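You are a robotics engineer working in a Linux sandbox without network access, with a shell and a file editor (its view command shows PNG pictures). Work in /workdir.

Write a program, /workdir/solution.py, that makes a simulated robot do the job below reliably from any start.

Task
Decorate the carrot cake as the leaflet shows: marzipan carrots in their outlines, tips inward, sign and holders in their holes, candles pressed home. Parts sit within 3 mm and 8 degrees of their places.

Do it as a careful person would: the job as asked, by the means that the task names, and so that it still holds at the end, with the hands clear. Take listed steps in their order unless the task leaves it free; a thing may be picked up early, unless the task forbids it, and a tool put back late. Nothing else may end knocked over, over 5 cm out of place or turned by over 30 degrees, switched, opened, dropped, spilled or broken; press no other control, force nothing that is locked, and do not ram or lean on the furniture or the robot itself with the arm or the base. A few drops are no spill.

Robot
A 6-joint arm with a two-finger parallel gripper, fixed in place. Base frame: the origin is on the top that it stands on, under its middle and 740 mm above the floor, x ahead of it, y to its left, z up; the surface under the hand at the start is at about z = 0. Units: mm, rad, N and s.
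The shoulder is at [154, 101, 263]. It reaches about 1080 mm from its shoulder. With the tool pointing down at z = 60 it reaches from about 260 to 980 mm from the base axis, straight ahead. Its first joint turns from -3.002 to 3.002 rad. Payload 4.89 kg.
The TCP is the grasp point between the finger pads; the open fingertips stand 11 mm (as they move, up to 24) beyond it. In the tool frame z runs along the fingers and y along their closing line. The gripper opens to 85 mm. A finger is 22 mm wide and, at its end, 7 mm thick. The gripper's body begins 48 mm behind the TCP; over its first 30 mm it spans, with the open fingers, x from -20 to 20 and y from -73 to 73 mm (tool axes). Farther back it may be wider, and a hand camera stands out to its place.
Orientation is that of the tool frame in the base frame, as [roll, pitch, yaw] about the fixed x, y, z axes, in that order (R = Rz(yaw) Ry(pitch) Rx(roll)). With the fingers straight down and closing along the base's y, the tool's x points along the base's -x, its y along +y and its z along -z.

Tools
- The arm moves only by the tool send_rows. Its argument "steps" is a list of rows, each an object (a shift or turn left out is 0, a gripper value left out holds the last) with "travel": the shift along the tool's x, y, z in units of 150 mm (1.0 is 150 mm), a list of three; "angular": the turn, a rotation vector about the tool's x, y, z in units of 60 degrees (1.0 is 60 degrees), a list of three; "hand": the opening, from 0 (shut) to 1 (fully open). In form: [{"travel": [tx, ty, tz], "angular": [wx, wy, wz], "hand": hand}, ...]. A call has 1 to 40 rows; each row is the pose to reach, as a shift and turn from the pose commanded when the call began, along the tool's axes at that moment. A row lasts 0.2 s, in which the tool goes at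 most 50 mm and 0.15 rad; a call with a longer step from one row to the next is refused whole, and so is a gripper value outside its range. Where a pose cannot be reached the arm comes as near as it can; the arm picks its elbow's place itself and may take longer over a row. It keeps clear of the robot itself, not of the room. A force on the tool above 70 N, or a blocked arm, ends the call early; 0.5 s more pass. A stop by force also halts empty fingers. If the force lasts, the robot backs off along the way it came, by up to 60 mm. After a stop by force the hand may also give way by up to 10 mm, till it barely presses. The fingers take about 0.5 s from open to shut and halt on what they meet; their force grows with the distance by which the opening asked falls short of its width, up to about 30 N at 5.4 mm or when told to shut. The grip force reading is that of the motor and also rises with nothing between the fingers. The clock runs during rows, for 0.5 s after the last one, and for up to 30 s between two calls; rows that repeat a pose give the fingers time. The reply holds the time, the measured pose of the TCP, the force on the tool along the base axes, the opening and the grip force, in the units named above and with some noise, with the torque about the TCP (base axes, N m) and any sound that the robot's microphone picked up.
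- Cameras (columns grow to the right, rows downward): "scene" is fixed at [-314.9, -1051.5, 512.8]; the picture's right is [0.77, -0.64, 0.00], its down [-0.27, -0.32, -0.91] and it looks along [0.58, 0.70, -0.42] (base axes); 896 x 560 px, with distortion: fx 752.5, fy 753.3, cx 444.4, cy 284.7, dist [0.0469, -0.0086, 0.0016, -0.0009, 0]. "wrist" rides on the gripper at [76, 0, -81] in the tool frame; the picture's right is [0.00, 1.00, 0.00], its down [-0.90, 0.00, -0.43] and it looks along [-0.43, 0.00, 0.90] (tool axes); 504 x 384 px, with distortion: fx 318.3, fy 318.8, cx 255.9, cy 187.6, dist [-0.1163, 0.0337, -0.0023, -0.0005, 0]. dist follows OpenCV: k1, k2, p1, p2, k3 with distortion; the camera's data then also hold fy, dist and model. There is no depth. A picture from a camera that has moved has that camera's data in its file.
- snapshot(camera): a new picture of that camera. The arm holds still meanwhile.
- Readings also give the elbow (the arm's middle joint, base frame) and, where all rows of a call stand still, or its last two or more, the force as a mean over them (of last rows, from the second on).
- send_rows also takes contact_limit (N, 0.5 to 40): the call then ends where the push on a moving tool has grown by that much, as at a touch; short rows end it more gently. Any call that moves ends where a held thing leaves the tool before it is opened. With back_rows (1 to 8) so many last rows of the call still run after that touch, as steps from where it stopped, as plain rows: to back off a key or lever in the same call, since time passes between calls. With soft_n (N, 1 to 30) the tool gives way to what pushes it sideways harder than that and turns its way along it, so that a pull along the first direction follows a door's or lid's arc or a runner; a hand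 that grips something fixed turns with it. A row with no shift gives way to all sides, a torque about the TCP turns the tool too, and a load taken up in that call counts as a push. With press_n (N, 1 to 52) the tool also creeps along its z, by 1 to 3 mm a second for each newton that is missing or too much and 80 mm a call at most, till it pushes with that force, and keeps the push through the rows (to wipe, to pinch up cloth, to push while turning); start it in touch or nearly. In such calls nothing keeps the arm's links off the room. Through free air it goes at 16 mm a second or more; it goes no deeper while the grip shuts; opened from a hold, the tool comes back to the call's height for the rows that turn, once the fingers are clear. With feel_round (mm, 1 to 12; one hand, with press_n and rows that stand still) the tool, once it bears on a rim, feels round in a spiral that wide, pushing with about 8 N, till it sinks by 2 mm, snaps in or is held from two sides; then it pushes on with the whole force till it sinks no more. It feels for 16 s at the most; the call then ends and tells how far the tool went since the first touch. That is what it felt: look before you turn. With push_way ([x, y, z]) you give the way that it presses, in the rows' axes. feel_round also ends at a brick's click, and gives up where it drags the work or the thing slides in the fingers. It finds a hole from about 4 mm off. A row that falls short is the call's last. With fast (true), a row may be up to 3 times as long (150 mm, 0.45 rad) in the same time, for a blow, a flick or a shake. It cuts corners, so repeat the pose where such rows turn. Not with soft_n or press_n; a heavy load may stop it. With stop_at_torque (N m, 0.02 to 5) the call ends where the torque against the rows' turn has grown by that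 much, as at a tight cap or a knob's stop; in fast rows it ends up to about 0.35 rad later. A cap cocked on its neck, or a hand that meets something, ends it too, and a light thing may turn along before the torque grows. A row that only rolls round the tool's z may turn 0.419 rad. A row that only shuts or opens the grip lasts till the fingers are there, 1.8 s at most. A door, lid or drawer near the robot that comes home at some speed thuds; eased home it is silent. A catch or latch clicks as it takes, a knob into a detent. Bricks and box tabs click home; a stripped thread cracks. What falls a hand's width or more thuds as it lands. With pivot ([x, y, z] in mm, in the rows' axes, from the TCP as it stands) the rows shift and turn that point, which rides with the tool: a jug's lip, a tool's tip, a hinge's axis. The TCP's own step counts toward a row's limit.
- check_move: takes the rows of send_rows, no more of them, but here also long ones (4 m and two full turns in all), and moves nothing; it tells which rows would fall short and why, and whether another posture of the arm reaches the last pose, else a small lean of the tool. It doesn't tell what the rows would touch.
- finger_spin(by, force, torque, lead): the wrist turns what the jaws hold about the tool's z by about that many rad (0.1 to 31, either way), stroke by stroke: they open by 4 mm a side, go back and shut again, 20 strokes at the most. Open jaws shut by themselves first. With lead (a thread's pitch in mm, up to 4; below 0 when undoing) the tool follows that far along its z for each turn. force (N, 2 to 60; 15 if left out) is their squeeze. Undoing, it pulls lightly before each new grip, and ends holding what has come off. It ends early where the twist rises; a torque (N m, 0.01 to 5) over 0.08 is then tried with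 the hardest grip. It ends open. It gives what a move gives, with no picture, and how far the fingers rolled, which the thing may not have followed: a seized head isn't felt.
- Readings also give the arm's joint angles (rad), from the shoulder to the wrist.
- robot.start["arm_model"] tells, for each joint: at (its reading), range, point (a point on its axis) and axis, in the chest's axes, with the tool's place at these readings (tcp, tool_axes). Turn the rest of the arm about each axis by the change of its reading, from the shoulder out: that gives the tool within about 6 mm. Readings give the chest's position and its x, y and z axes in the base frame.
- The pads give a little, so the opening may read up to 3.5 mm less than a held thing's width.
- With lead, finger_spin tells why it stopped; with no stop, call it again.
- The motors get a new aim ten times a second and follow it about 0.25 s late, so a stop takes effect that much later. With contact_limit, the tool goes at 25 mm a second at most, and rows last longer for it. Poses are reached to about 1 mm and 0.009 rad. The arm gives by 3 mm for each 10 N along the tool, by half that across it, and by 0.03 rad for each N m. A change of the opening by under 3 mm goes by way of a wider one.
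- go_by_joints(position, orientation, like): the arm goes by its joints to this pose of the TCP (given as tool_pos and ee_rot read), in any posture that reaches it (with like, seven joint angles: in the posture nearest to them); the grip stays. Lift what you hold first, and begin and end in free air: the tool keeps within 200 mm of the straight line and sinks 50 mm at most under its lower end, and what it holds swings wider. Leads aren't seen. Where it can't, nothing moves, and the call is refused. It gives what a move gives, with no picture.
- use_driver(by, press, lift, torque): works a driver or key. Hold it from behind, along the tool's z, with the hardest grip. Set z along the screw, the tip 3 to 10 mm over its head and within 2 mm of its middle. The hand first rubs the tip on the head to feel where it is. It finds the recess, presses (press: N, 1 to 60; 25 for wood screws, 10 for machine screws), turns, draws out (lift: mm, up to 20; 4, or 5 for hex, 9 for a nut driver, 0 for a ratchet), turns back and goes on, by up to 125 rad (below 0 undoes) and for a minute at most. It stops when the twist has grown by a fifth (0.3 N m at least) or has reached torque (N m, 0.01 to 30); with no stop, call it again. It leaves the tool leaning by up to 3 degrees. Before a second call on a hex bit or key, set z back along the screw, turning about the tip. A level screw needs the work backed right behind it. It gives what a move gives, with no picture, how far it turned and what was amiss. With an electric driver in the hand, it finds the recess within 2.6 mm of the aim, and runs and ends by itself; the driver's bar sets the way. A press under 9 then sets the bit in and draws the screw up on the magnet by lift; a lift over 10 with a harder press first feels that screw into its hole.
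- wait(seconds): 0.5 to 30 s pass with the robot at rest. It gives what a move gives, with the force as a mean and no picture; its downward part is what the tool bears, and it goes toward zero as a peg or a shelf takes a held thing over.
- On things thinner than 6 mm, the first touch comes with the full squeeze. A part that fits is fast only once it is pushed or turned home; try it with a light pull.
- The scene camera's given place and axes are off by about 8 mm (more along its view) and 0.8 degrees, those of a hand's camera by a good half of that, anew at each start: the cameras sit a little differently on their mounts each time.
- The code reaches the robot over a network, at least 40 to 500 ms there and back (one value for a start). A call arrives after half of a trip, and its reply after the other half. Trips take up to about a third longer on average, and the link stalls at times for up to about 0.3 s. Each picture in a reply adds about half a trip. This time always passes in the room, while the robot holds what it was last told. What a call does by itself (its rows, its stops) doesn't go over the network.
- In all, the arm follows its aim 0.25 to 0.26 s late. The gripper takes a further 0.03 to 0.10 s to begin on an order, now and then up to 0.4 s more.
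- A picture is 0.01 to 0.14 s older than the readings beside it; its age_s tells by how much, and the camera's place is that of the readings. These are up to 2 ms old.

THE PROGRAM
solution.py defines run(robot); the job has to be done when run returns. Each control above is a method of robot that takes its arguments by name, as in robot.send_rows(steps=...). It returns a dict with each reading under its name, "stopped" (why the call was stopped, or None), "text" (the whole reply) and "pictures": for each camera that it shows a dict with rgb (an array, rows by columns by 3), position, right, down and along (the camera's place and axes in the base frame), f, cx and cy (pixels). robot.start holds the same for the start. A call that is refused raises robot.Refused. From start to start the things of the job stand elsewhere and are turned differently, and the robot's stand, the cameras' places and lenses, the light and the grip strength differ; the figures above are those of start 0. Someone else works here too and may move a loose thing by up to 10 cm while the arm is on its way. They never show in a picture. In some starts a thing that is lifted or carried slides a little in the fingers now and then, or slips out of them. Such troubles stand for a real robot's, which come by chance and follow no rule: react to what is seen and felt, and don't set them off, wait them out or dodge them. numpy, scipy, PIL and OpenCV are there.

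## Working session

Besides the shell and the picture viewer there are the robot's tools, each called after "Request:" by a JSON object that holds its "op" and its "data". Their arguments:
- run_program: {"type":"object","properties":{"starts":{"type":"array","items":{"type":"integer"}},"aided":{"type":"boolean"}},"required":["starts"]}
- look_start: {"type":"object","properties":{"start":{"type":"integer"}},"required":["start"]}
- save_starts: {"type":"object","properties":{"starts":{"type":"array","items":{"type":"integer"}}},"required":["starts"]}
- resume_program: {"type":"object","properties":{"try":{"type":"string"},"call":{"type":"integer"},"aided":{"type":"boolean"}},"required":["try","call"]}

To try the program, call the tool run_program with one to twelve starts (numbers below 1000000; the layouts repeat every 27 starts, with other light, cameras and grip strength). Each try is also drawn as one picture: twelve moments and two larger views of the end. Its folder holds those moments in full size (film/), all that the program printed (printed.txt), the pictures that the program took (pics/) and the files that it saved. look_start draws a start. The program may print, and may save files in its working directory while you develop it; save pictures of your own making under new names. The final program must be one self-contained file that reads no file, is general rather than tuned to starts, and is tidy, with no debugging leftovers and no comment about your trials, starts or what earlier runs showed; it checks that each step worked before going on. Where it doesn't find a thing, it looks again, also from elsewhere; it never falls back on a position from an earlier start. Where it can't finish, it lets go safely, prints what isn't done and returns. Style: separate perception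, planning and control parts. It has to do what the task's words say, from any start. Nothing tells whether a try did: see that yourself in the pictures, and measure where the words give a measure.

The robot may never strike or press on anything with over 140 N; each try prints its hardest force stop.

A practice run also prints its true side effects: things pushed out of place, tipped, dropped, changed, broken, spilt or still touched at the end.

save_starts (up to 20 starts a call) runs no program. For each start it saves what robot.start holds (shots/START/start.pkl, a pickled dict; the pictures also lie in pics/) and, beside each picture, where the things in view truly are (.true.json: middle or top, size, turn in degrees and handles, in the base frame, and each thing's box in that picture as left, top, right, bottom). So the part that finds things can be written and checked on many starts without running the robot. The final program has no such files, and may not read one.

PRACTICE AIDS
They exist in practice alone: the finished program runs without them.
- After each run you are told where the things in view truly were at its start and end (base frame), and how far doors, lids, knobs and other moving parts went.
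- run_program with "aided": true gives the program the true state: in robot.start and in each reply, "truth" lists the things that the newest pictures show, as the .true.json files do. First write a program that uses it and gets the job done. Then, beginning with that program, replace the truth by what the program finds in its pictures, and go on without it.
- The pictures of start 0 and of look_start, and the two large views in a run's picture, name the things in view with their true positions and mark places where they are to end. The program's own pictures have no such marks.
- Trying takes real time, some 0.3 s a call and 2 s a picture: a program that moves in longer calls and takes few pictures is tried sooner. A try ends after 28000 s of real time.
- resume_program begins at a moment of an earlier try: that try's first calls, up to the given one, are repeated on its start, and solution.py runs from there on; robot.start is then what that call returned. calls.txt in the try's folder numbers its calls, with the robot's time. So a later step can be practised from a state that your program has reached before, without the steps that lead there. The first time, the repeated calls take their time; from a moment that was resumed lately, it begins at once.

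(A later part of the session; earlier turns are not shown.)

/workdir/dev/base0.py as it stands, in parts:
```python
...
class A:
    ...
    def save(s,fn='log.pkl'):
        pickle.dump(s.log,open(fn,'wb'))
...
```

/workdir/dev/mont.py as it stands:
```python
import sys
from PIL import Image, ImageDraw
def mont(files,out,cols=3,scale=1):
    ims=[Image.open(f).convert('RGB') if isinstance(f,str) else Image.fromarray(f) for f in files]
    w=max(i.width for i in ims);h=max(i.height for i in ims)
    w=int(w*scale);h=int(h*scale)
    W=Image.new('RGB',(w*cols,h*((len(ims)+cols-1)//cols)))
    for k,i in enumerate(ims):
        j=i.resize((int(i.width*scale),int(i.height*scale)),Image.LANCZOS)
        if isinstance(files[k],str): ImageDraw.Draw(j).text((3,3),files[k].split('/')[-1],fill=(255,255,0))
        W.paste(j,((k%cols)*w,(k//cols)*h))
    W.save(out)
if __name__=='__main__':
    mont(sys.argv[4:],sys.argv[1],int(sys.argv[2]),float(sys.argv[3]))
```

```bash
cd /workdir/runs/005_start0; grep -E "CHECK|^go|out of" printed.txt | cut -c1-330 | head -32; ls pics/*wrist.png; cd pics;  python3 /workdir/dev/mont.py /workdir/pics/a.png 4 0.9 $(ls *wrist.png | tail -n +2)
```

```text
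CHECK {'stopped': None, 'text': 'every row is in reach', 'every row is in reach': '', 'truth': [{'name': 'carrot cake', 'centre': [212.0, -470.0, 46.0], 'size': [209.0, 209.0, 72.0], 'yaw': -90.0, 'tilt': 0, 'foot_top_z': [10.0, 82.0]}, {'name': 'candle holder', 'centre': [-37.0, -366.0, 8.0], 'size': [16.0, 16.0, 33.0], 'yaw': 
go [ 300. -400.  330.] err [-0.7  1.8  1.6] [0.03 0.   0.03] None [-0.3, -0.4, -1.1] 84.8 0.2 q [-1.323, -0.072, 0.0, 1.936, 1.864, 1.571, -1.323] pics [] 1.8
CHECK {'stopped': None, 'text': "would fall short: row 6, 7, 8, 9 (row 6: the arm would meet the robot's body; short by 21.0 mm and 0.035 rad; no clear posture reaches the last pose from here; it does with the tool turned by [0.332, 0.367, 0.157] rad about the base axes)", 'would fall short': "row 6, 7, 8, 9 (row 6: the arm woul
out of reach, approached as far as the arm can: row 6 (row 6: the arm would meet the robot's body; short by 28.0 mm and 0.035 rad)
go [ -33. -470.  326.] err [138.9  31.5   2.3] [-0.07 10.31 -0.24] None [0.1, 0.6, -0.6] 84.8 0.0 q [-1.92, -0.136, 0.0, 2.0, 1.775, 1.325, -1.927] pics [] 1.5
go [ 200. -520.  300.] err [ 0.3 -0.6 -0.9] [0.21 0.4  0.09] None [0.0, -0.9, -0.8] 84.8 0.1 q [-1.557, 0.138, 0.0, 1.806, 1.941, 1.578, -1.559] pics [] 1.9
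go [ 200. -650.  300.] err [-0.1 -1.3 -0.1] [-0.07  0.29  0.15] None [-0.6, 0.4, -0.1] 84.8 0.1 q [-1.801, 0.426, 0.0, 1.525, 1.761, 0.899, -1.871] pics [] 1.7
go [ 200. -700.  330.] err [ 0.8 -0.8 -1.4] [-0.15  0.23  0.09] None [0.4, -1.0, -0.3] 84.8 0.2 q [-1.868, 0.586, 0.0, 1.318, 1.384, 0.555, -2.166] pics [] 1.1
go [ 250. -550.  330.] err [ 0.6 -0.9 -1. ] [-0.09  0.23  0.19] None [0.2, 0.7, 0.1] 84.8 0.0 q [-1.861, 0.246, 0.0, 1.82, 1.555, 0.552, -2.155] pics [] 1.8
go [ 200. -520.  300.] err [-1.3 -2.3 -0.7] [0.21 0.29 0.02] None [-0.3, -0.5, 1.9] 84.8 0.1 q [-1.56, 0.14, 0.0, 1.803, 1.939, 1.576, -1.56] pics [] 1.8
go [ 244.4 -470.   306.3] err [-1.97 -1.7  -0.14] [-0.08  0.4   0.13] None [-0.1, -0.2, 0.5] 84.8 0.1 q [-1.269, 0.168, 0.0, 1.778, 1.808, 1.997, -1.241] pics [] 1.8
go [ 221.7 -470.   181.5] err [-1.44 -0.5   0.59] [-0.03  0.11  0.1 ] None [-0.5, 0.1, -0.1] 84.8 0.1 q [-1.415, 0.236, 0.0, 2.042, 2.244, 1.772, -1.415] pics [] 1.1
go [ 191.9 -470.   179.9] err [-1.9  -1.4   0.26] [0.02 0.   0.21] None [0.2, 0.0, 0.6] 84.8 0.0 q [-1.63, 0.169, 0.0, 2.129, 2.292, 1.471, -1.635] pics [] 1.4
go [ 214.3 -503.   176.3] err [-1.14 -2.27 -0.34] [-0.01  0.19  0.11] None [0.3, 0.1, 0.5] 84.8 0.1 q [-1.525, 0.464, 0.0, 1.658, 1.682, 1.587, -0.024] pics [] 3.0
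go [ 195.2 -480.1  180. ] err [-1.28 -2.18  0.06] [-0.06  0.16  0.09] None [-0.1, -0.5, 0.1] 84.8 0.1 q [-1.689, 0.244, 0.0, 2.004, 2.061, 1.339, 0.888] pics [] 2.1
go [ 211.3 -459.8  181.5] err [-1.18 -1.39  0.04] [-0.14  0.31  0.25] None [-0.1, 0.3, 0.3] 84.8 0.0 q [-1.534, 0.169, 0.0, 2.122, 2.293, 1.576, -0.037] pics [] 1.5
go [ 219.1 -451.7  180. ] err [-1.91 -2.19  0.26] [0.06 0.48 0.29] None [-0.4, 0.2, -0.3] 84.8 0.1 q [-1.443, 0.136, 0.0, 2.302, 2.704, 1.719, -2.67] pics [] 2.6
go [ 202.  -495.6  217.6] err [-1.45 -2.8   0.15] [0.22 0.26 0.32] None [-0.3, -0.4, 0.4] 84.8 0.0 q [-1.555, 0.182, 0.0, 1.986, 2.166, 1.574, -2.763] pics [] 0.9
go [ 100. -470.  250.] err [-1.1 -2.1 -0.1] [0.32 0.23 0.21] None [0.4, -0.1, 0.4] 84.8 0.1 q [-1.773, 0.037, 0.0, 2.056, 2.089, 1.576, -1.777] pics [] 1.5
out of reach, approached as far as the arm can: row 3 (row 3: the arm would meet the robot's body; short by 7.0 mm and 0.0 rad)
go [  -2.7 -423.   171.3] err [ 28.97 -17.2   25.65] [-0.03  0.11  0.38] None [-0.1, -0.6, -0.6] 84.8 0.0 q [-1.955, 0.042, 0.0, 2.217, 2.258, 1.573, -1.962] pics [] 0.9
out of reach, approached as far as the arm can: row 1 (row 1: the arm would meet the robot's body; short by 32.0 mm and 0.0 rad)
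go [  -2.7 -423.    91.3] err [ 27.87 -16.4  101.35] [-0.04  0.29  0.44] None [0.7, -0.5, -0.2] 84.8 0.0 q [-1.955, 0.049, 0.0, 2.224, 2.274, 1.576, -1.962] pics [] 1.4
out of reach, approached as far as the arm can: row 1 (row 1: the arm would meet the robot's body; short by 22.0 mm and 0.0 rad)
go [  -2.7 -423.   221.3] err [ 27.97 -16.3  -28.55] [-0.04  0.29  0.44] None [0.1, 0.1, 0.3] 84.8 0.1 q [-1.955, 0.049, 0.0, 2.224, 2.274, 1.576, -1.962] pics [] 0.7
go [  90.  -450.   187.4] err [ 1.26 -0.5  -3.11] [ 0.2  -0.   -0.25] None [0.3, -0.3, -0.4] 84.8 0.1 q [-1.693, 0.119, 0.0, 2.197, 2.335, 1.772, -1.691] pics [] 0.8
go [  90.  -450.   147.4] err [ 1.36  0.   -3.71] [ 0.2  -0.06 -0.25] None [-0.5, 0.4, 0.3] 84.8 0.1 q [-1.695, 0.204, 0.0, 2.239, 2.464, 1.768, -1.691] pics [] 0.9
go [ 100. -470.  250.] err [ 0.9 -1.2 -2.8] [-0.21  0.   -0.09] None [0.4, -0.5, 0.2] 84.8 0.0 q [-1.772, 0.035, 0.0, 2.066, 2.107, 1.571, -1.768] pics [] 0.8
go [ 199.6 -644.8  187.4] err [ 0.62 -0.23 -4.4 ] [ 0.27 -0.31 -0.16] None [-0.1, 0.0, 0.4] 84.8 0.1 q [-1.461, 0.522, 0.0, 1.669, 2.302, 1.843, -1.974] pics [] 1.3
go [ 200. -470.  250.] err [ 1.6 -0.7 -3.8] [-0.44 -0.17 -0.21] None [0.3, -0.6, -0.6] 84.8 0.1 q [-1.557, 0.079, 0.0, 2.025, 2.11, 1.567, -1.553] pics [] 1.1
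out of reach, approached as far as the arm can: row 12 (row 12: joint 6 at its end (1 is at the shoulder); short by 5.0 mm and 0.052 rad)
go [ 150. -350.  250.] err [  8.3 -13.9  -2.5] [-1.38  1.87 -9.98] None [0.0, -0.1, 0.3] 84.8 0.0 q [-1.665, -0.061, 0.0, 2.108, 1.773, 1.578, -3.058] pics [] 2.3
pics/000_wrist.png
pics/008_wrist.png
pics/011_wrist.png
pics/013_wrist.png
pics/017_wrist.png
pics/019_wrist.png
pics/022_wrist.png
pics/024_wrist.png
pics/027_wrist.png
pics/029_wrist.png
pics/032_wrist.png
pics/034_wrist.png
pics/039_wrist.png
pics/044_wrist.png
pics/047_wrist.png
pics/051_wrist.png
pics/053_wrist.png
```

View /workdir/pics/a.png

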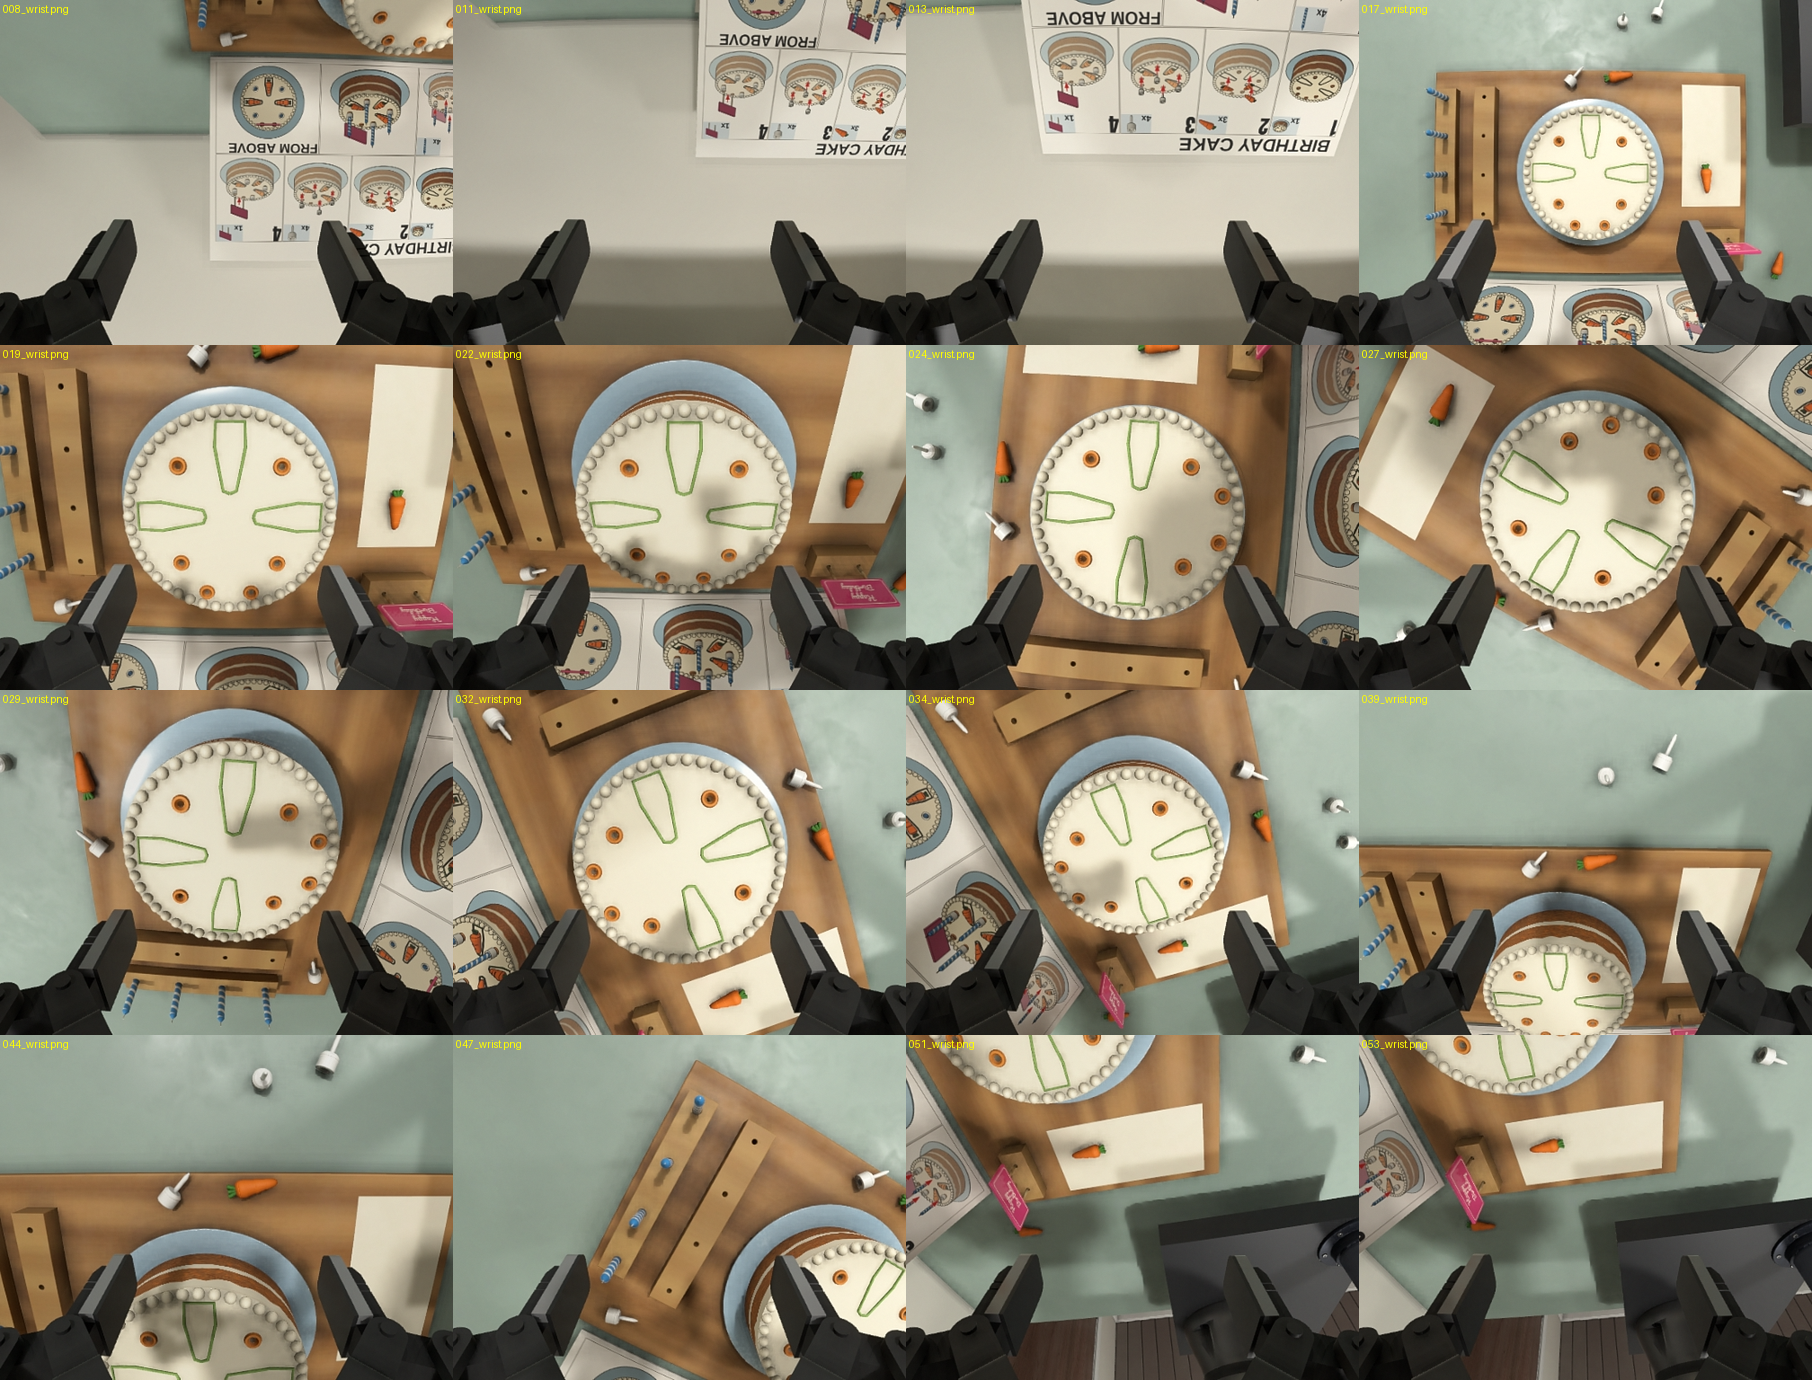

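```bash
cd /workdir; cat > dev/ba0.py <<'EOF'
import pickle,numpy as np,cv2
from scipy.spatial.transform import Rotation as Rot
from scipy.optimize import least_squares
L=[r['pictures']['wrist'] for n,r in pickle.load(open('runs/005_start0/log.pkl','rb')) if n=='cake']
def proj(p,X,cal):
    R=np.stack([p['right'],p['down'],p['along']],1); 
    R2=R@Rot.from_rotvec(cal[3:6]).as_matrix(); t=p['position']+R@cal[:3]
    c=(X-t)@R2; x=c[:,0]/c[:,2];y=c[:,1]/c[:,2]; r=x*x+y*y;k1,k2,p1,p2,k3=p['dist']
    g=1+k1*r+k2*r*r
    s=1+(cal[6] if len(cal)>6 else 0)
    return np.stack([p['cx']+s*p['f']*(x*g+2*p1*x*y+p2*(r+2*x*x)),p['cy']+s*p['fy']*(y*g+p1*(r+2*y*y)+2*p2*x*y)],1)
X0=np.array([[-35,-35],[-35,35],[35,35],[35,-35],[58,-17],[58,17]])+[212,-470]; X0=np.c_[X0,np.full(6,80.)]
obs=[]
for p in L:
    im=p['rgb'].astype(float); o=(im[...,0]-im[...,2])/(im.sum(2)+1); 
    m=((o>0.2)&(im[...,0]>im[...,1]*1.25)).astype(np.uint8)
    cs,_=cv2.findContours(m,cv2.RETR_EXTERNAL,cv2.CHAIN_APPROX_NONE)
    C=[]
    for c in cs:
        if 60<cv2.contourArea(c)<600:
            e=cv2.fitEllipse(c); C.append(e[0]+e[1])
    C=np.array(C); u=proj(p,X0,np.zeros(6)); d=np.linalg.norm(u[:,None]-C[None,:,:2],axis=2)
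    obs.append((C[d.argmin(1)],d.min(1)<20)); print(d.min(1).round(1),C[d.argmin(1),2:].round(1).ravel())
def res(x,n):
    return np.concatenate([(proj(p,x[n:].reshape(6,3),x[:n])-o[:,:2])[k].ravel() for p,(o,k) in zip(L,obs)])
for n in (6,7):
    r=least_squares(res,np.r_[np.zeros(n),X0.ravel()],args=(n,),loss='soft_l1',f_scale=0.3)
    print(r.x[:n].round(4),(r.x[n:].reshape(6,3)-[212,-470,0]).round(2),np.std(r.fun))
    print(np.sqrt(np.diag(np.linalg.inv(r.jac.T@r.jac)))[:9]*0.25)
print(r.fun.round(1))
from PIL import Image
LL=pickle.load(open('runs/005_start0/log.pkl','rb'))
a=Image.open('runs/005_start0/pics/044_wrist.png').crop((160,0,400,200)).resize((960,800),Image.BICUBIC)
b=Image.open('runs/005_start0/pics/019_wrist.png').crop((230,60,470,260)).resize((960,800),Image.BICUBIC)
W=Image.new('RGB',(1920,800));W.paste(a,(0,0));W.paste(b,(960,0));W.save('pics/a.png')
EOF
python3 dev/ba0.py
```

```text
[2.  2.2 4.3 4.4 5.7 5.8] [10.4 10.6 10.6 10.9 10.5 11.  10.4 10.4 10.4 10.8 10.3 10.7]
[3.1 3.4 4.6 4.1 5.4 6. ] [18.4 19.1 18.4 18.8 16.  17.  16.  17.2 14.9 16.1 15.2 16.2]
[2.2 2.6 3.6 3.4 4.  4.6] [18.3 20.1 18.3 20.  13.6 16.5 13.9 16.4 11.9 15.2 12.5 14.6]
[1.6 0.2 1.5 2.5 2.8 3.5] [17.5 17.8 17.4 18.1 17.4 18.1 17.7 18.4 17.4 17.9 17.5 18. ]
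[2.2 3.  2.8 1.  2.9 2.7] [15.9 17.3 16.5 17.8 18.9 19.1 17.9 18.6 18.2 18.5 18.4 19. ]
[0.9 1.5 1.8 1.3 2.9 3.3] [14.1 16.5 18.5 19.9 18.5 20.  13.9 16.6 14.5 17.2 16.7 18.4]
[4.1 5.2 6.  5.3 6.9 6.9] [18.3 19.  16.5 17.4 16.5 17.3 18.  18.5 16.5 17.5 15.6 17.2]
[2.6 3.5 4.9 4.8 6.3 6.1] [15.6 16.7 12.2 14.5 11.9 13.5 14.1 16.  12.7 14.5 11.6 13.6]
[ 1.71120e+00 -1.52690e+00 -1.27493e+01  2.00000e-04 -1.60000e-03
 -6.30000e-03] [[-36.53 -37.17  77.83]
 [-36.62  39.06  77.78]
 [ 39.56  39.09  78.12]
 [ 39.68 -37.11  77.95]
 [ 65.43 -16.9   78.2 ]
 [ 65.38  19.05  78.26]] 0.12312915524085079
[2.20207737e-01 2.40039241e-01 1.20263682e+00 9.60066262e-04
 9.27724408e-04 6.19888368e-03 2.87282556e-01 3.13190264e-01
 2.61748987e-01]
[ 1.66720e+00 -1.56170e+00 -1.28644e+01 -1.00000e-04 -1.50000e-03
 -7.00000e-03  1.63000e-02] [[-35.95 -36.64  77.79]
 [-36.09  38.42  77.76]
 [ 38.92  38.5   78.05]
 [ 39.07 -36.51  77.95]
 [ 64.39 -16.6   78.17]
 [ 64.34  18.78  78.19]] 0.11927923752192321
[2.19046752e-01 2.40166855e-01 1.20677918e+00 9.81897166e-04
 9.09097012e-04 6.12127406e-03 1.49431773e-02 5.98689122e-01
 5.66487392e-01]
[ 0.  -0.  -0.  -0.1  0.   0.2 -0.2 -0.1 -0.   0.  -0.1  0.1  0.  -0.
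  0.1  0.  -0.   0.  -0.   0.1  0.1  0.  -0.2 -0.2 -0.1 -0.  -0.3 -0.1
 -0.1 -0.3 -0.1 -0.4 -0.1 -0.2 -0.1 -0.2 -0.1  0.   0.  -0.1  0.1 -0.1
  0.1 -0.1  0.1  0.   0.2 -0.2  0.1 -0.1 -0.2 -0.   0.   0.   0.1 -0.
 -0.1  0.  -0.   0.   0.1 -0.   0.1  0.1 -0.1  0.1  0.   0.1  0.   0.1
 -0.   0.2 -0.   0.   0.   0.  -0.   0.1  0.   0.1 -0.1  0.1 -0.1  0.2
  0.1  0.1 -0.  -0.   0.2  0.1  0.2  0.1  0.2 -0.1  0.1  0.1]
```

View /workdir/pics/a.png

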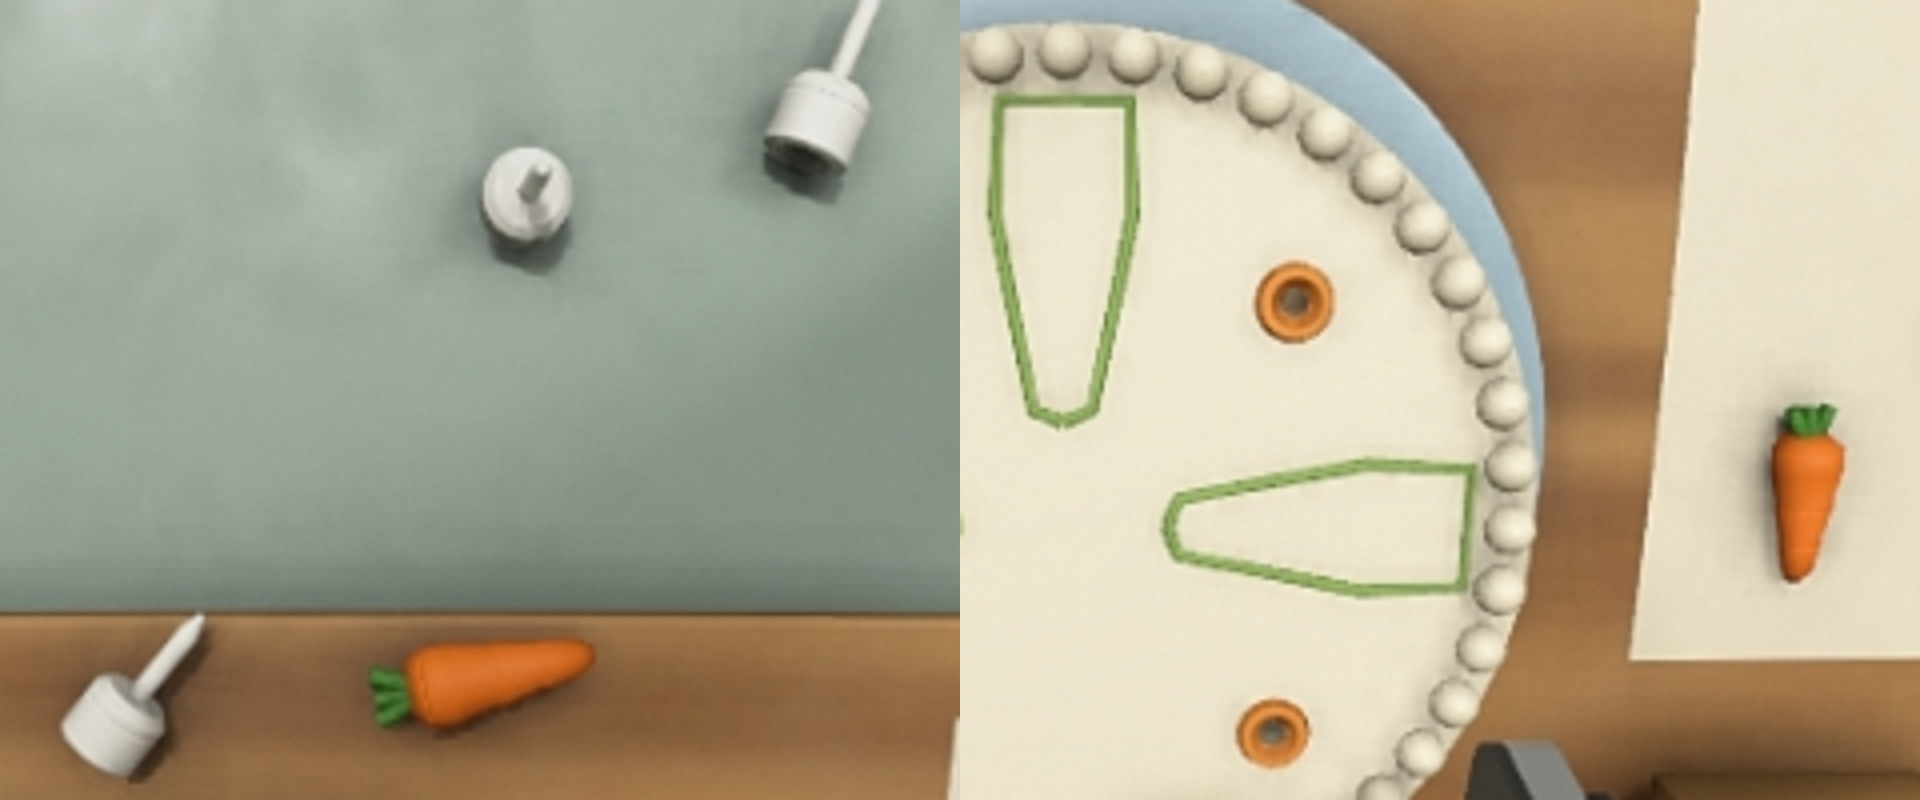

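```bash
cd /workdir; cat > dev/rect0.py <<'EOF'
import pickle,numpy as np,cv2
from scipy.spatial.transform import Rotation as Rot
from PIL import Image, ImageDraw
cal=np.array([1.711,-1.527,-12.75,2e-4,-1.6e-3,-6.3e-3])
def proj(p,X,cal=cal):
    R=np.stack([p['right'],p['down'],p['along']],1); 
    R2=R@Rot.from_rotvec(cal[3:6]).as_matrix(); t=p['position']+R@cal[:3]
    c=(X-t)@R2; x=c[:,0]/c[:,2];y=c[:,1]/c[:,2]; r=x*x+y*y;k1,k2,p1,p2,k3=p['dist']
    g=1+k1*r+k2*r*r
    return np.stack([p['cx']+p['f']*(x*g+2*p1*x*y+p2*(r+2*x*x)),p['cy']+p['fy']*(y*g+p1*(r+2*y*y)+2*p2*x*y)],1)
def rect(p,c,z,hx,hy,s,grid):
    xs=np.arange(-hx*s,hx*s)/s; ys=-np.arange(-hy*s,hy*s)/s
    X,Y=np.meshgrid(xs,ys); u=proj(p,np.c_[X.ravel()+c[0],Y.ravel()+c[1],np.full(X.size,z)]).astype(np.float32).reshape(*X.shape,2)
    im=Image.fromarray(cv2.remap(p['rgb'],u[...,0],u[...,1],cv2.INTER_CUBIC)); d=ImageDraw.Draw(im,'RGBA')
    for g in range(-400,400,grid):
        d.line([((g+hx)*s,0),((g+hx)*s,2*hy*s)],fill=(0,0,255,60)); d.text(((g+hx)*s+1,0),str(g),fill=(0,0,255))
        d.line([(0,(hy-g)*s),(2*hx*s,(hy-g)*s)],fill=(0,0,255,60)); d.text((0,(hy-g)*s),str(g),fill=(0,0,255))
    return im
if __name__=='__main__':
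    L=[r['pictures']['wrist'] for n,r in pickle.load(open('runs/005_start0/log.pkl','rb'))]
    c=(213.5,-469.05)
    a=rect(L[6],c,77,90,90,5,10); b=rect(L[3],c,10,200,250,1.8,20)
    W=Image.new('RGB',(a.width+b.width,900));W.paste(a,(0,0));W.paste(b,(a.width,0));W.save('pics/a.png')
EOF
python3 dev/rect0.py
```

```text
(no output)
```

View /workdir/pics/a.png

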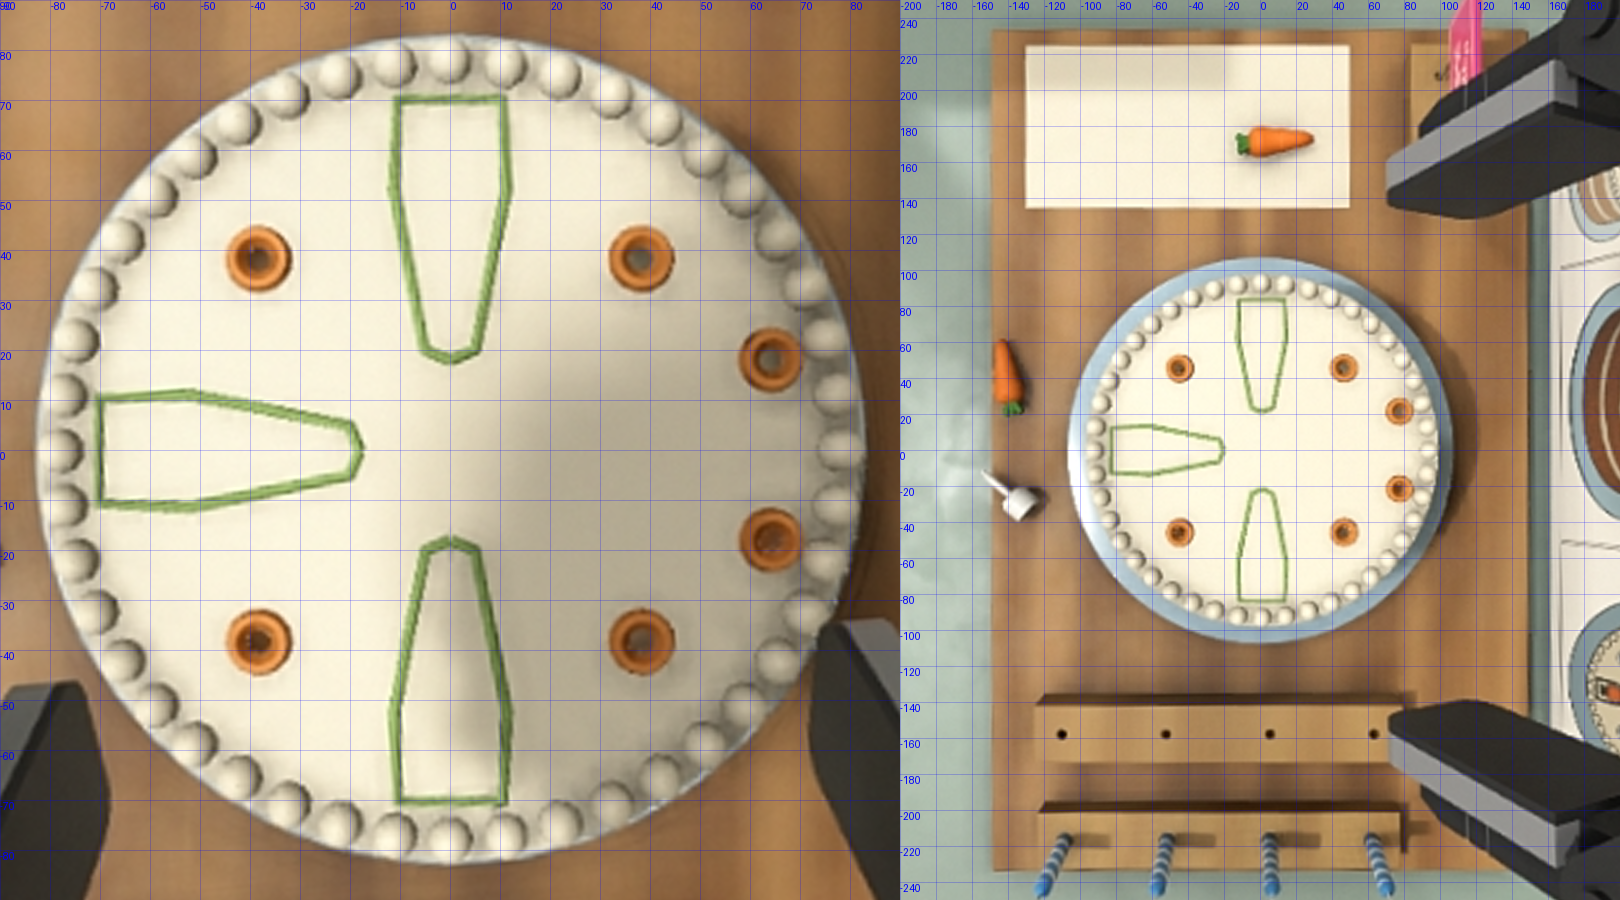

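```bash
cd /workdir; cat > dev/base1.py <<'EOF'
import numpy as np, pickle, os, time
from scipy.spatial.transform import Rotation as Rot
np.set_printoptions(suppress=True,linewidth=200)
pi=np.pi
def rpy(r): return Rot.from_euler('xyz', r).as_matrix()
def unit(v): v=np.asarray(v,float); return v/np.linalg.norm(v)
def down(yaw, tilt=0.0):
    x=np.array([np.cos(yaw),np.sin(yaw),0]); z=np.array([0,0,-1.0]); y=np.cross(z,x)
    return np.stack([x,y,z],1)@Rot.from_rotvec([0,tilt,0]).as_matrix()
class A:
    def __init__(s,robot):
        s.r=robot; s.last=robot.start; s.hand=min(1,s.last['opening']/85); s.log=[]; s.T=s.last.get('truth')
    def meas(s): return np.array(s.last['tool_pos']), rpy(s.last['ee_rot'])
    def go(s,p,R=None,hand=None,step=40,astep=0.13,hold=0,tag='',fine=0,**kw):
        p0,R0=s.meas()
        p=np.array(p,float); R=R0 if R is None else R
        if hand is not None: s.hand=hand/85
        rv=Rot.from_matrix(R0.T@R).as_rotvec(); d=R0.T@(p-p0)
        n=int(max(1,np.ceil(np.linalg.norm(d)/step),np.ceil(np.linalg.norm(rv)/astep)))
        rows=[dict(travel=(d*k/n/150).tolist(),angular=(rv*k/n/(np.pi/3)).tolist(),hand=s.hand) for k in range(1,n+1)]
        rows+= [rows[-1]]*hold
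        s.last=s.r.send_rows(steps=rows,**kw)
        mp,mR=s.meas()
        s.pr(tag,'err',(mp-p).round(2),np.degrees(Rot.from_matrix(mR@R.T).as_rotvec()).round(2))
        if fine: s.go(p,R,tag='  fine',fine=fine-1)
        return s.last
    def pr(s,tag,*x):
        L=s.last
        extra=[l for l in L['text'].split('\n') if l.split(':')[0] not in('clock','tool_pos','ee_rot','force','ft_torque','opening','grasp_force','joint angles','elbow','chest position','chest axes',"joints allow a turn about the tool's z of")]
        print(tag,L['tool_pos'],*x,'F',L['force'],'o',L['opening'],L['grasp_force'],extra)
    def rel(s,d,**kw):
        p,R=s.meas(); return s.go(p+d,R,**kw)
    def grip(s,w,n=2,tag='grip'):
        s.hand=w/85; s.last=s.r.send_rows(steps=[dict(hand=s.hand)]*n); s.pr(tag)
    def snap(s,name,cam='wrist'):
        r=s.r.snapshot(camera=cam); s.log.append((name,r,s.last)); s.T=r.get('truth'); return r
    def tr(s,name,near):
        T=[t for t in s.T if name in t['name']]
        t=min(T,key=lambda t:np.linalg.norm(np.array(t['centre'][:2])-near[:2])); print('TRUTH',{k:v for k,v in t.items() if k not in('box','size')}); return t
    def save(s,fn='log.pkl'): pickle.dump(s.log,open(fn,'wb'))
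    def lookat(s,target,yaw,tilt,dist):
        R=down(yaw,tilt); c=np.array([76,0,-81.]); a=unit([-0.43,0,0.90])
        return np.array(target)-R@(c+a*dist),R
EOF
cat > dev/ex3.py <<'EOF'
def run(robot):
    a=A(robot)
    cake=np.array([308,-439,78.]); ca=np.radians(-107+90)
    C=lambda u,v,z: np.array([cake[0]+u*np.cos(ca)-v*np.sin(ca),cake[1]+u*np.sin(ca)+v*np.cos(ca),z])
    for t,yaw,tilt,d in [(cake,pi,0.3,300),(cake,pi-1.5,0.44,180),(cake,pi-2.6,0.1,180),(cake,pi,-0.2,200),(cake,pi+1.0,0.3,170)]:
        p,R=a.lookat(t,yaw,tilt,d); a.go(p,R,hold=1); a.snap('cake')
    R=down(pi)
    a.go([130,-600,200],R)
    a.go([130,-600,50],R,hand=0,fine=2); a.snap('closed')
    a.go([130,-600,10],R,contact_limit=3,tag='touch table closed')
    a.rel([0,0,30]); a.grip(30); a.snap('30')
    a.go([130,-600,10],R,contact_limit=3,tag='touch table 30')
    a.rel([0,0,80]); a.grip(45)
    a.go([114,-511,110],R); a.snap('upright')
    a.go([114,-511,70],R,fine=1); a.snap('upright')
    a.go([114,-511,47],R,fine=1); a.snap('upright')
    a.grip(0); a.snap('held'); a.tr('holder',[114,-511])
    a.rel([0,0,130]); a.snap('held')
    h=C(-38.2,-38.2,0)
    a.go(h+[0,0,170],R); a.go(h+[0,0,130],R,fine=2); a.snap('over'); a.tr('holder',h)
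    for k in range(13):
        a.rel([0,0,-2],hold=1,tag='down')
        if a.last['force'][2]>15: break
    a.snap('in'); a.tr('holder',h)
    a.grip(30); a.rel([0,0,60]); a.snap('placed'); a.tr('holder',h)
    a.rel([0,0,40])
    c=np.array([207,-630,0.])
    a.go(c+[0,0,150],R); a.snap('candle'); a.go(c+[0,0,100],R,fine=1); a.snap('candle'); a.go(c+[0,0,70],R,fine=1)
    a.grip(0); a.snap('candle held')
    for k in range(3): a.rel([0,0,3],hold=1,tag='pull')
    a.rel([0,0,130]); a.snap('candle held')
    a.go(h+[0,0,200],R); a.go(h+[0,0,157],R,fine=2); a.snap('over'); a.tr('candle',h)
    for k in range(25):
        a.rel([0,0,-1.5],hold=1,tag='down')
        if a.last['force'][2]>25: break
    a.snap('in'); a.tr('birthday candle',h); a.tr('holder',h)
    a.grip(30); a.rel([0,0,60]); a.snap('placed'); a.tr('birthday candle',h); a.tr('holder',h)
    a.save()
EOF
cat dev/base1.py dev/ex3.py > solution.py
```

```text
(no output)
```

Request:
{"op": "run_program", "data": {"starts": [25], "aided": true}}

```text
start 25: the program ran to its end; ended at 97 s after 97 calls; force stops 0; side effects: none; picture: runs/006_start25/film.png
truly, at the start (base frame, mm): carrot cake middle [308.0, -439.0, 46.0], turned -107.0 degrees; candle holder middle [114.0, -511.0, 17.0], turned -68.0 degrees; candle holder middle [238.0, -653.0, 18.0], turned -89.0 degrees; candle holder middle [167.0, -641.0, 18.0], turned 147.0 degrees; candle holder middle [144.0, -394.0, 8.0], turned -49.0 degrees; marzipan carrot middle [308.0, -142.0, 7.0], turned 148.0 degrees; marzipan carrot middle [308.0, -252.0, 17.0], turned -174.0 degrees; marzipan carrot middle [156.0, -256.0, 14.0], turned 164.0 degrees; birthday sign middle [409.0, -240.0, 48.0], turned -90.0 degrees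; birthday candle middle [207.0, -630.0, 41.0], turned 90.0 degrees; birthday candle middle [262.0, -630.0, 41.0], turned 90.0 degrees; birthday candle middle [317.0, -630.0, 41.0], turned 90.0 degrees; birthday candle middle [372.0, -630.0, 41.0], turned 90.0 degrees; leaflet middle [572.0, -420.0, 133.0], turned -90.0 degrees; cake board middle [312.0, -420.0, 16.0], turned -90.0 degrees
truly, at the end (base frame, mm): carrot cake middle [308.0, -439.0, 46.0], turned -107.0 degrees; candle holder middle [261.0, -465.0, 77.0], turned -68.0 degrees; candle holder middle [238.0, -653.0, 18.0], turned -89.0 degrees; candle holder middle [167.0, -641.0, 18.0], turned 147.0 degrees; candle holder middle [144.0, -394.0, 8.0], turned -49.0 degrees; marzipan carrot middle [308.0, -142.0, 7.0], turned 148.0 degrees; marzipan carrot middle [308.0, -252.0, 17.0], turned -174.0 degrees; marzipan carrot middle [156.0, -256.0, 14.0], turned 164.0 degrees; birthday sign middle [409.0, -240.0, 48.0], turned -90.0 degrees; birthday candle middle [261.0, -465.0, 115.0], turned 90.0 degrees; birthday candle middle [262.0, -630.0, 41.0], turned 90.0 degrees; birthday candle middle [317.0, -630.0, 41.0], turned 90.0 degrees; birthday candle middle [372.0, -630.0, 41.0], turned 90.0 degrees; cake board middle [312.0, -420.0, 16.0], turned -90.0 degrees; leaflet middle [572.0, -420.0, 133.0], turned -90.0 degrees
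.5 ] [0.02 0.57 0.21] F [0.6, -0.2, 0.2] o 8.0 42.8 []
TRUTH {'name': 'candle holder', 'centre': [261.0, -465.0, 77.0], 'yaw': -68.0, 'tilt': 0, 'foot_top_z': [60.0, 93.0]}
down [260.6, -465.4, 156.3] err [0.1 0.2 0.3] [ 0.   -0.06  0.  ] F [0.4, -0.4, 0.9] o 8.0 43.0 []
down [260.8, -465.2, 154.6] err [ 0.2  0.2 -0.2] [0. 0. 0.] F [0.3, 0.9, 0.4] o 8.0 43.0 []
down [260.5, -465.3, 152.9] err [-0.3 -0.1 -0.2] [0. 0. 0.] F [0.1, 0.1, -0.3] o 8.0 42.8 []
down [260.5, -465.5, 151.9] err [ 0.  -0.2  0.5] [0. 0. 0.] F [0.5, -0.5, -0.3] o 8.0 43.2 []
down [260.7, -465.5, 151.0] err [0.2 0.  0.6] [0. 0. 0.] F [-0.1, -0.5, 0.3] o 8.0 42.4 []
down [260.7, -465.4, 149.2] err [ 0.   0.1 -0.3] [0. 0. 0.] F [-0.2, -0.3, -0.2] o 8.0 43.0 []
down [261.1, -464.6, 148.3] err [0.4 0.8 0.6] [0. 0. 0.] F [-0.2, 0.2, -0.2] o 8.0 42.2 []
down [261.0, -464.8, 147.1] err [-0.1 -0.2  0.3] [0. 0. 0.] F [0.1, -0.4, -0.3] o 8.0 42.6 []
down [261.2, -465.0, 144.9] err [ 0.2 -0.2 -0.7] [-0.06 -0.11  0.  ] F [0.4, 0.3, 0.3] o 8.0 42.6 ['heard: snap']
down [261.2, -465.0, 144.8] err [0.  0.  1.4] [-0.    0.11 -0.  ] F [0.2, 0.2, 2.4] o 8.0 42.9 []
down [261.3, -465.4, 144.7] err [ 0.1 -0.4  1.4] [0. 0. 0.] F [-0.1, 1.3, 7.5] o 8.0 42.8 []
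down [261.0, -465.3, 144.6] err [-0.3  0.1  1.4] [-0.11 -0.23  0.  ] F [1.1, 0.2, 10.4] o 8.0 43.1 []
down [260.8, -465.7, 144.7] err [-0.2 -0.4  1.6] [ 0.11  0.   -0.  ] F [1.1, 3.1, 15.6] o 8.0 43.0 []
down [260.7, -465.8, 144.7] err [-0.1 -0.1  1.5] [0. 0. 0.] F [0.3, 1.9, 18.1] o 8.0 42.4 []
down [261.2, -466.0, 144.6] err [ 0.5 -0.2  1.4] [-0.    0.29 -0.  ] F [-1.0, 3.2, 23.0] o 8.0 43.0 []
down [261.3, -466.0, 144.5] err [0.1 0.  1.4] [-0.06 -0.11  0.  ] F [0.6, 3.1, 25.0] o 8.0 42.7 []
down [261.3, -466.5, 144.2] err [ 0.  -0.5  1.2] [ 0.07 -0.06 -0.  ] F [1.0, 3.8, 28.3] o 8.0 42.7 []
TRUTH {'name': 'birthday candle', 'centre': [261.0, -466.0, 115.0], 'yaw': 90.0, 'tilt': 1, 'foot_top_z': [84.0, 146.0]}
TRUTH {'name': 'candle holder', 'centre': [261.0, -466.0, 76.0], 'yaw': -68.0, 'tilt': 1, 'foot_top_z': [60.0, 93.0]}
grip [261.4, -466.0, 144.6] F [0.4, 0.2, -0.8] o 30.7 0.1 ['mean force: [0.07, 0.12, 0.11]']
 [260.7, -465.5, 193.3] err [ -0.7   0.5 -11.3] [-0.07 -0.    0.  ] F [0.5, -0.8, 0.3] o 30.7 0.0 []
TRUTH {'name': 'birthday candle', 'centre': [261.0, -465.0, 115.0], 'yaw': 90.0, 'tilt': 0, 'foot_top_z': [84.0, 146.0]}
TRUTH {'name': 'candle holder', 'centre': [261.0, -465.0, 77.0], 'yaw': -68.0, 'tilt': 0, 'foot_top_z': [60.0, 93.0]}
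```

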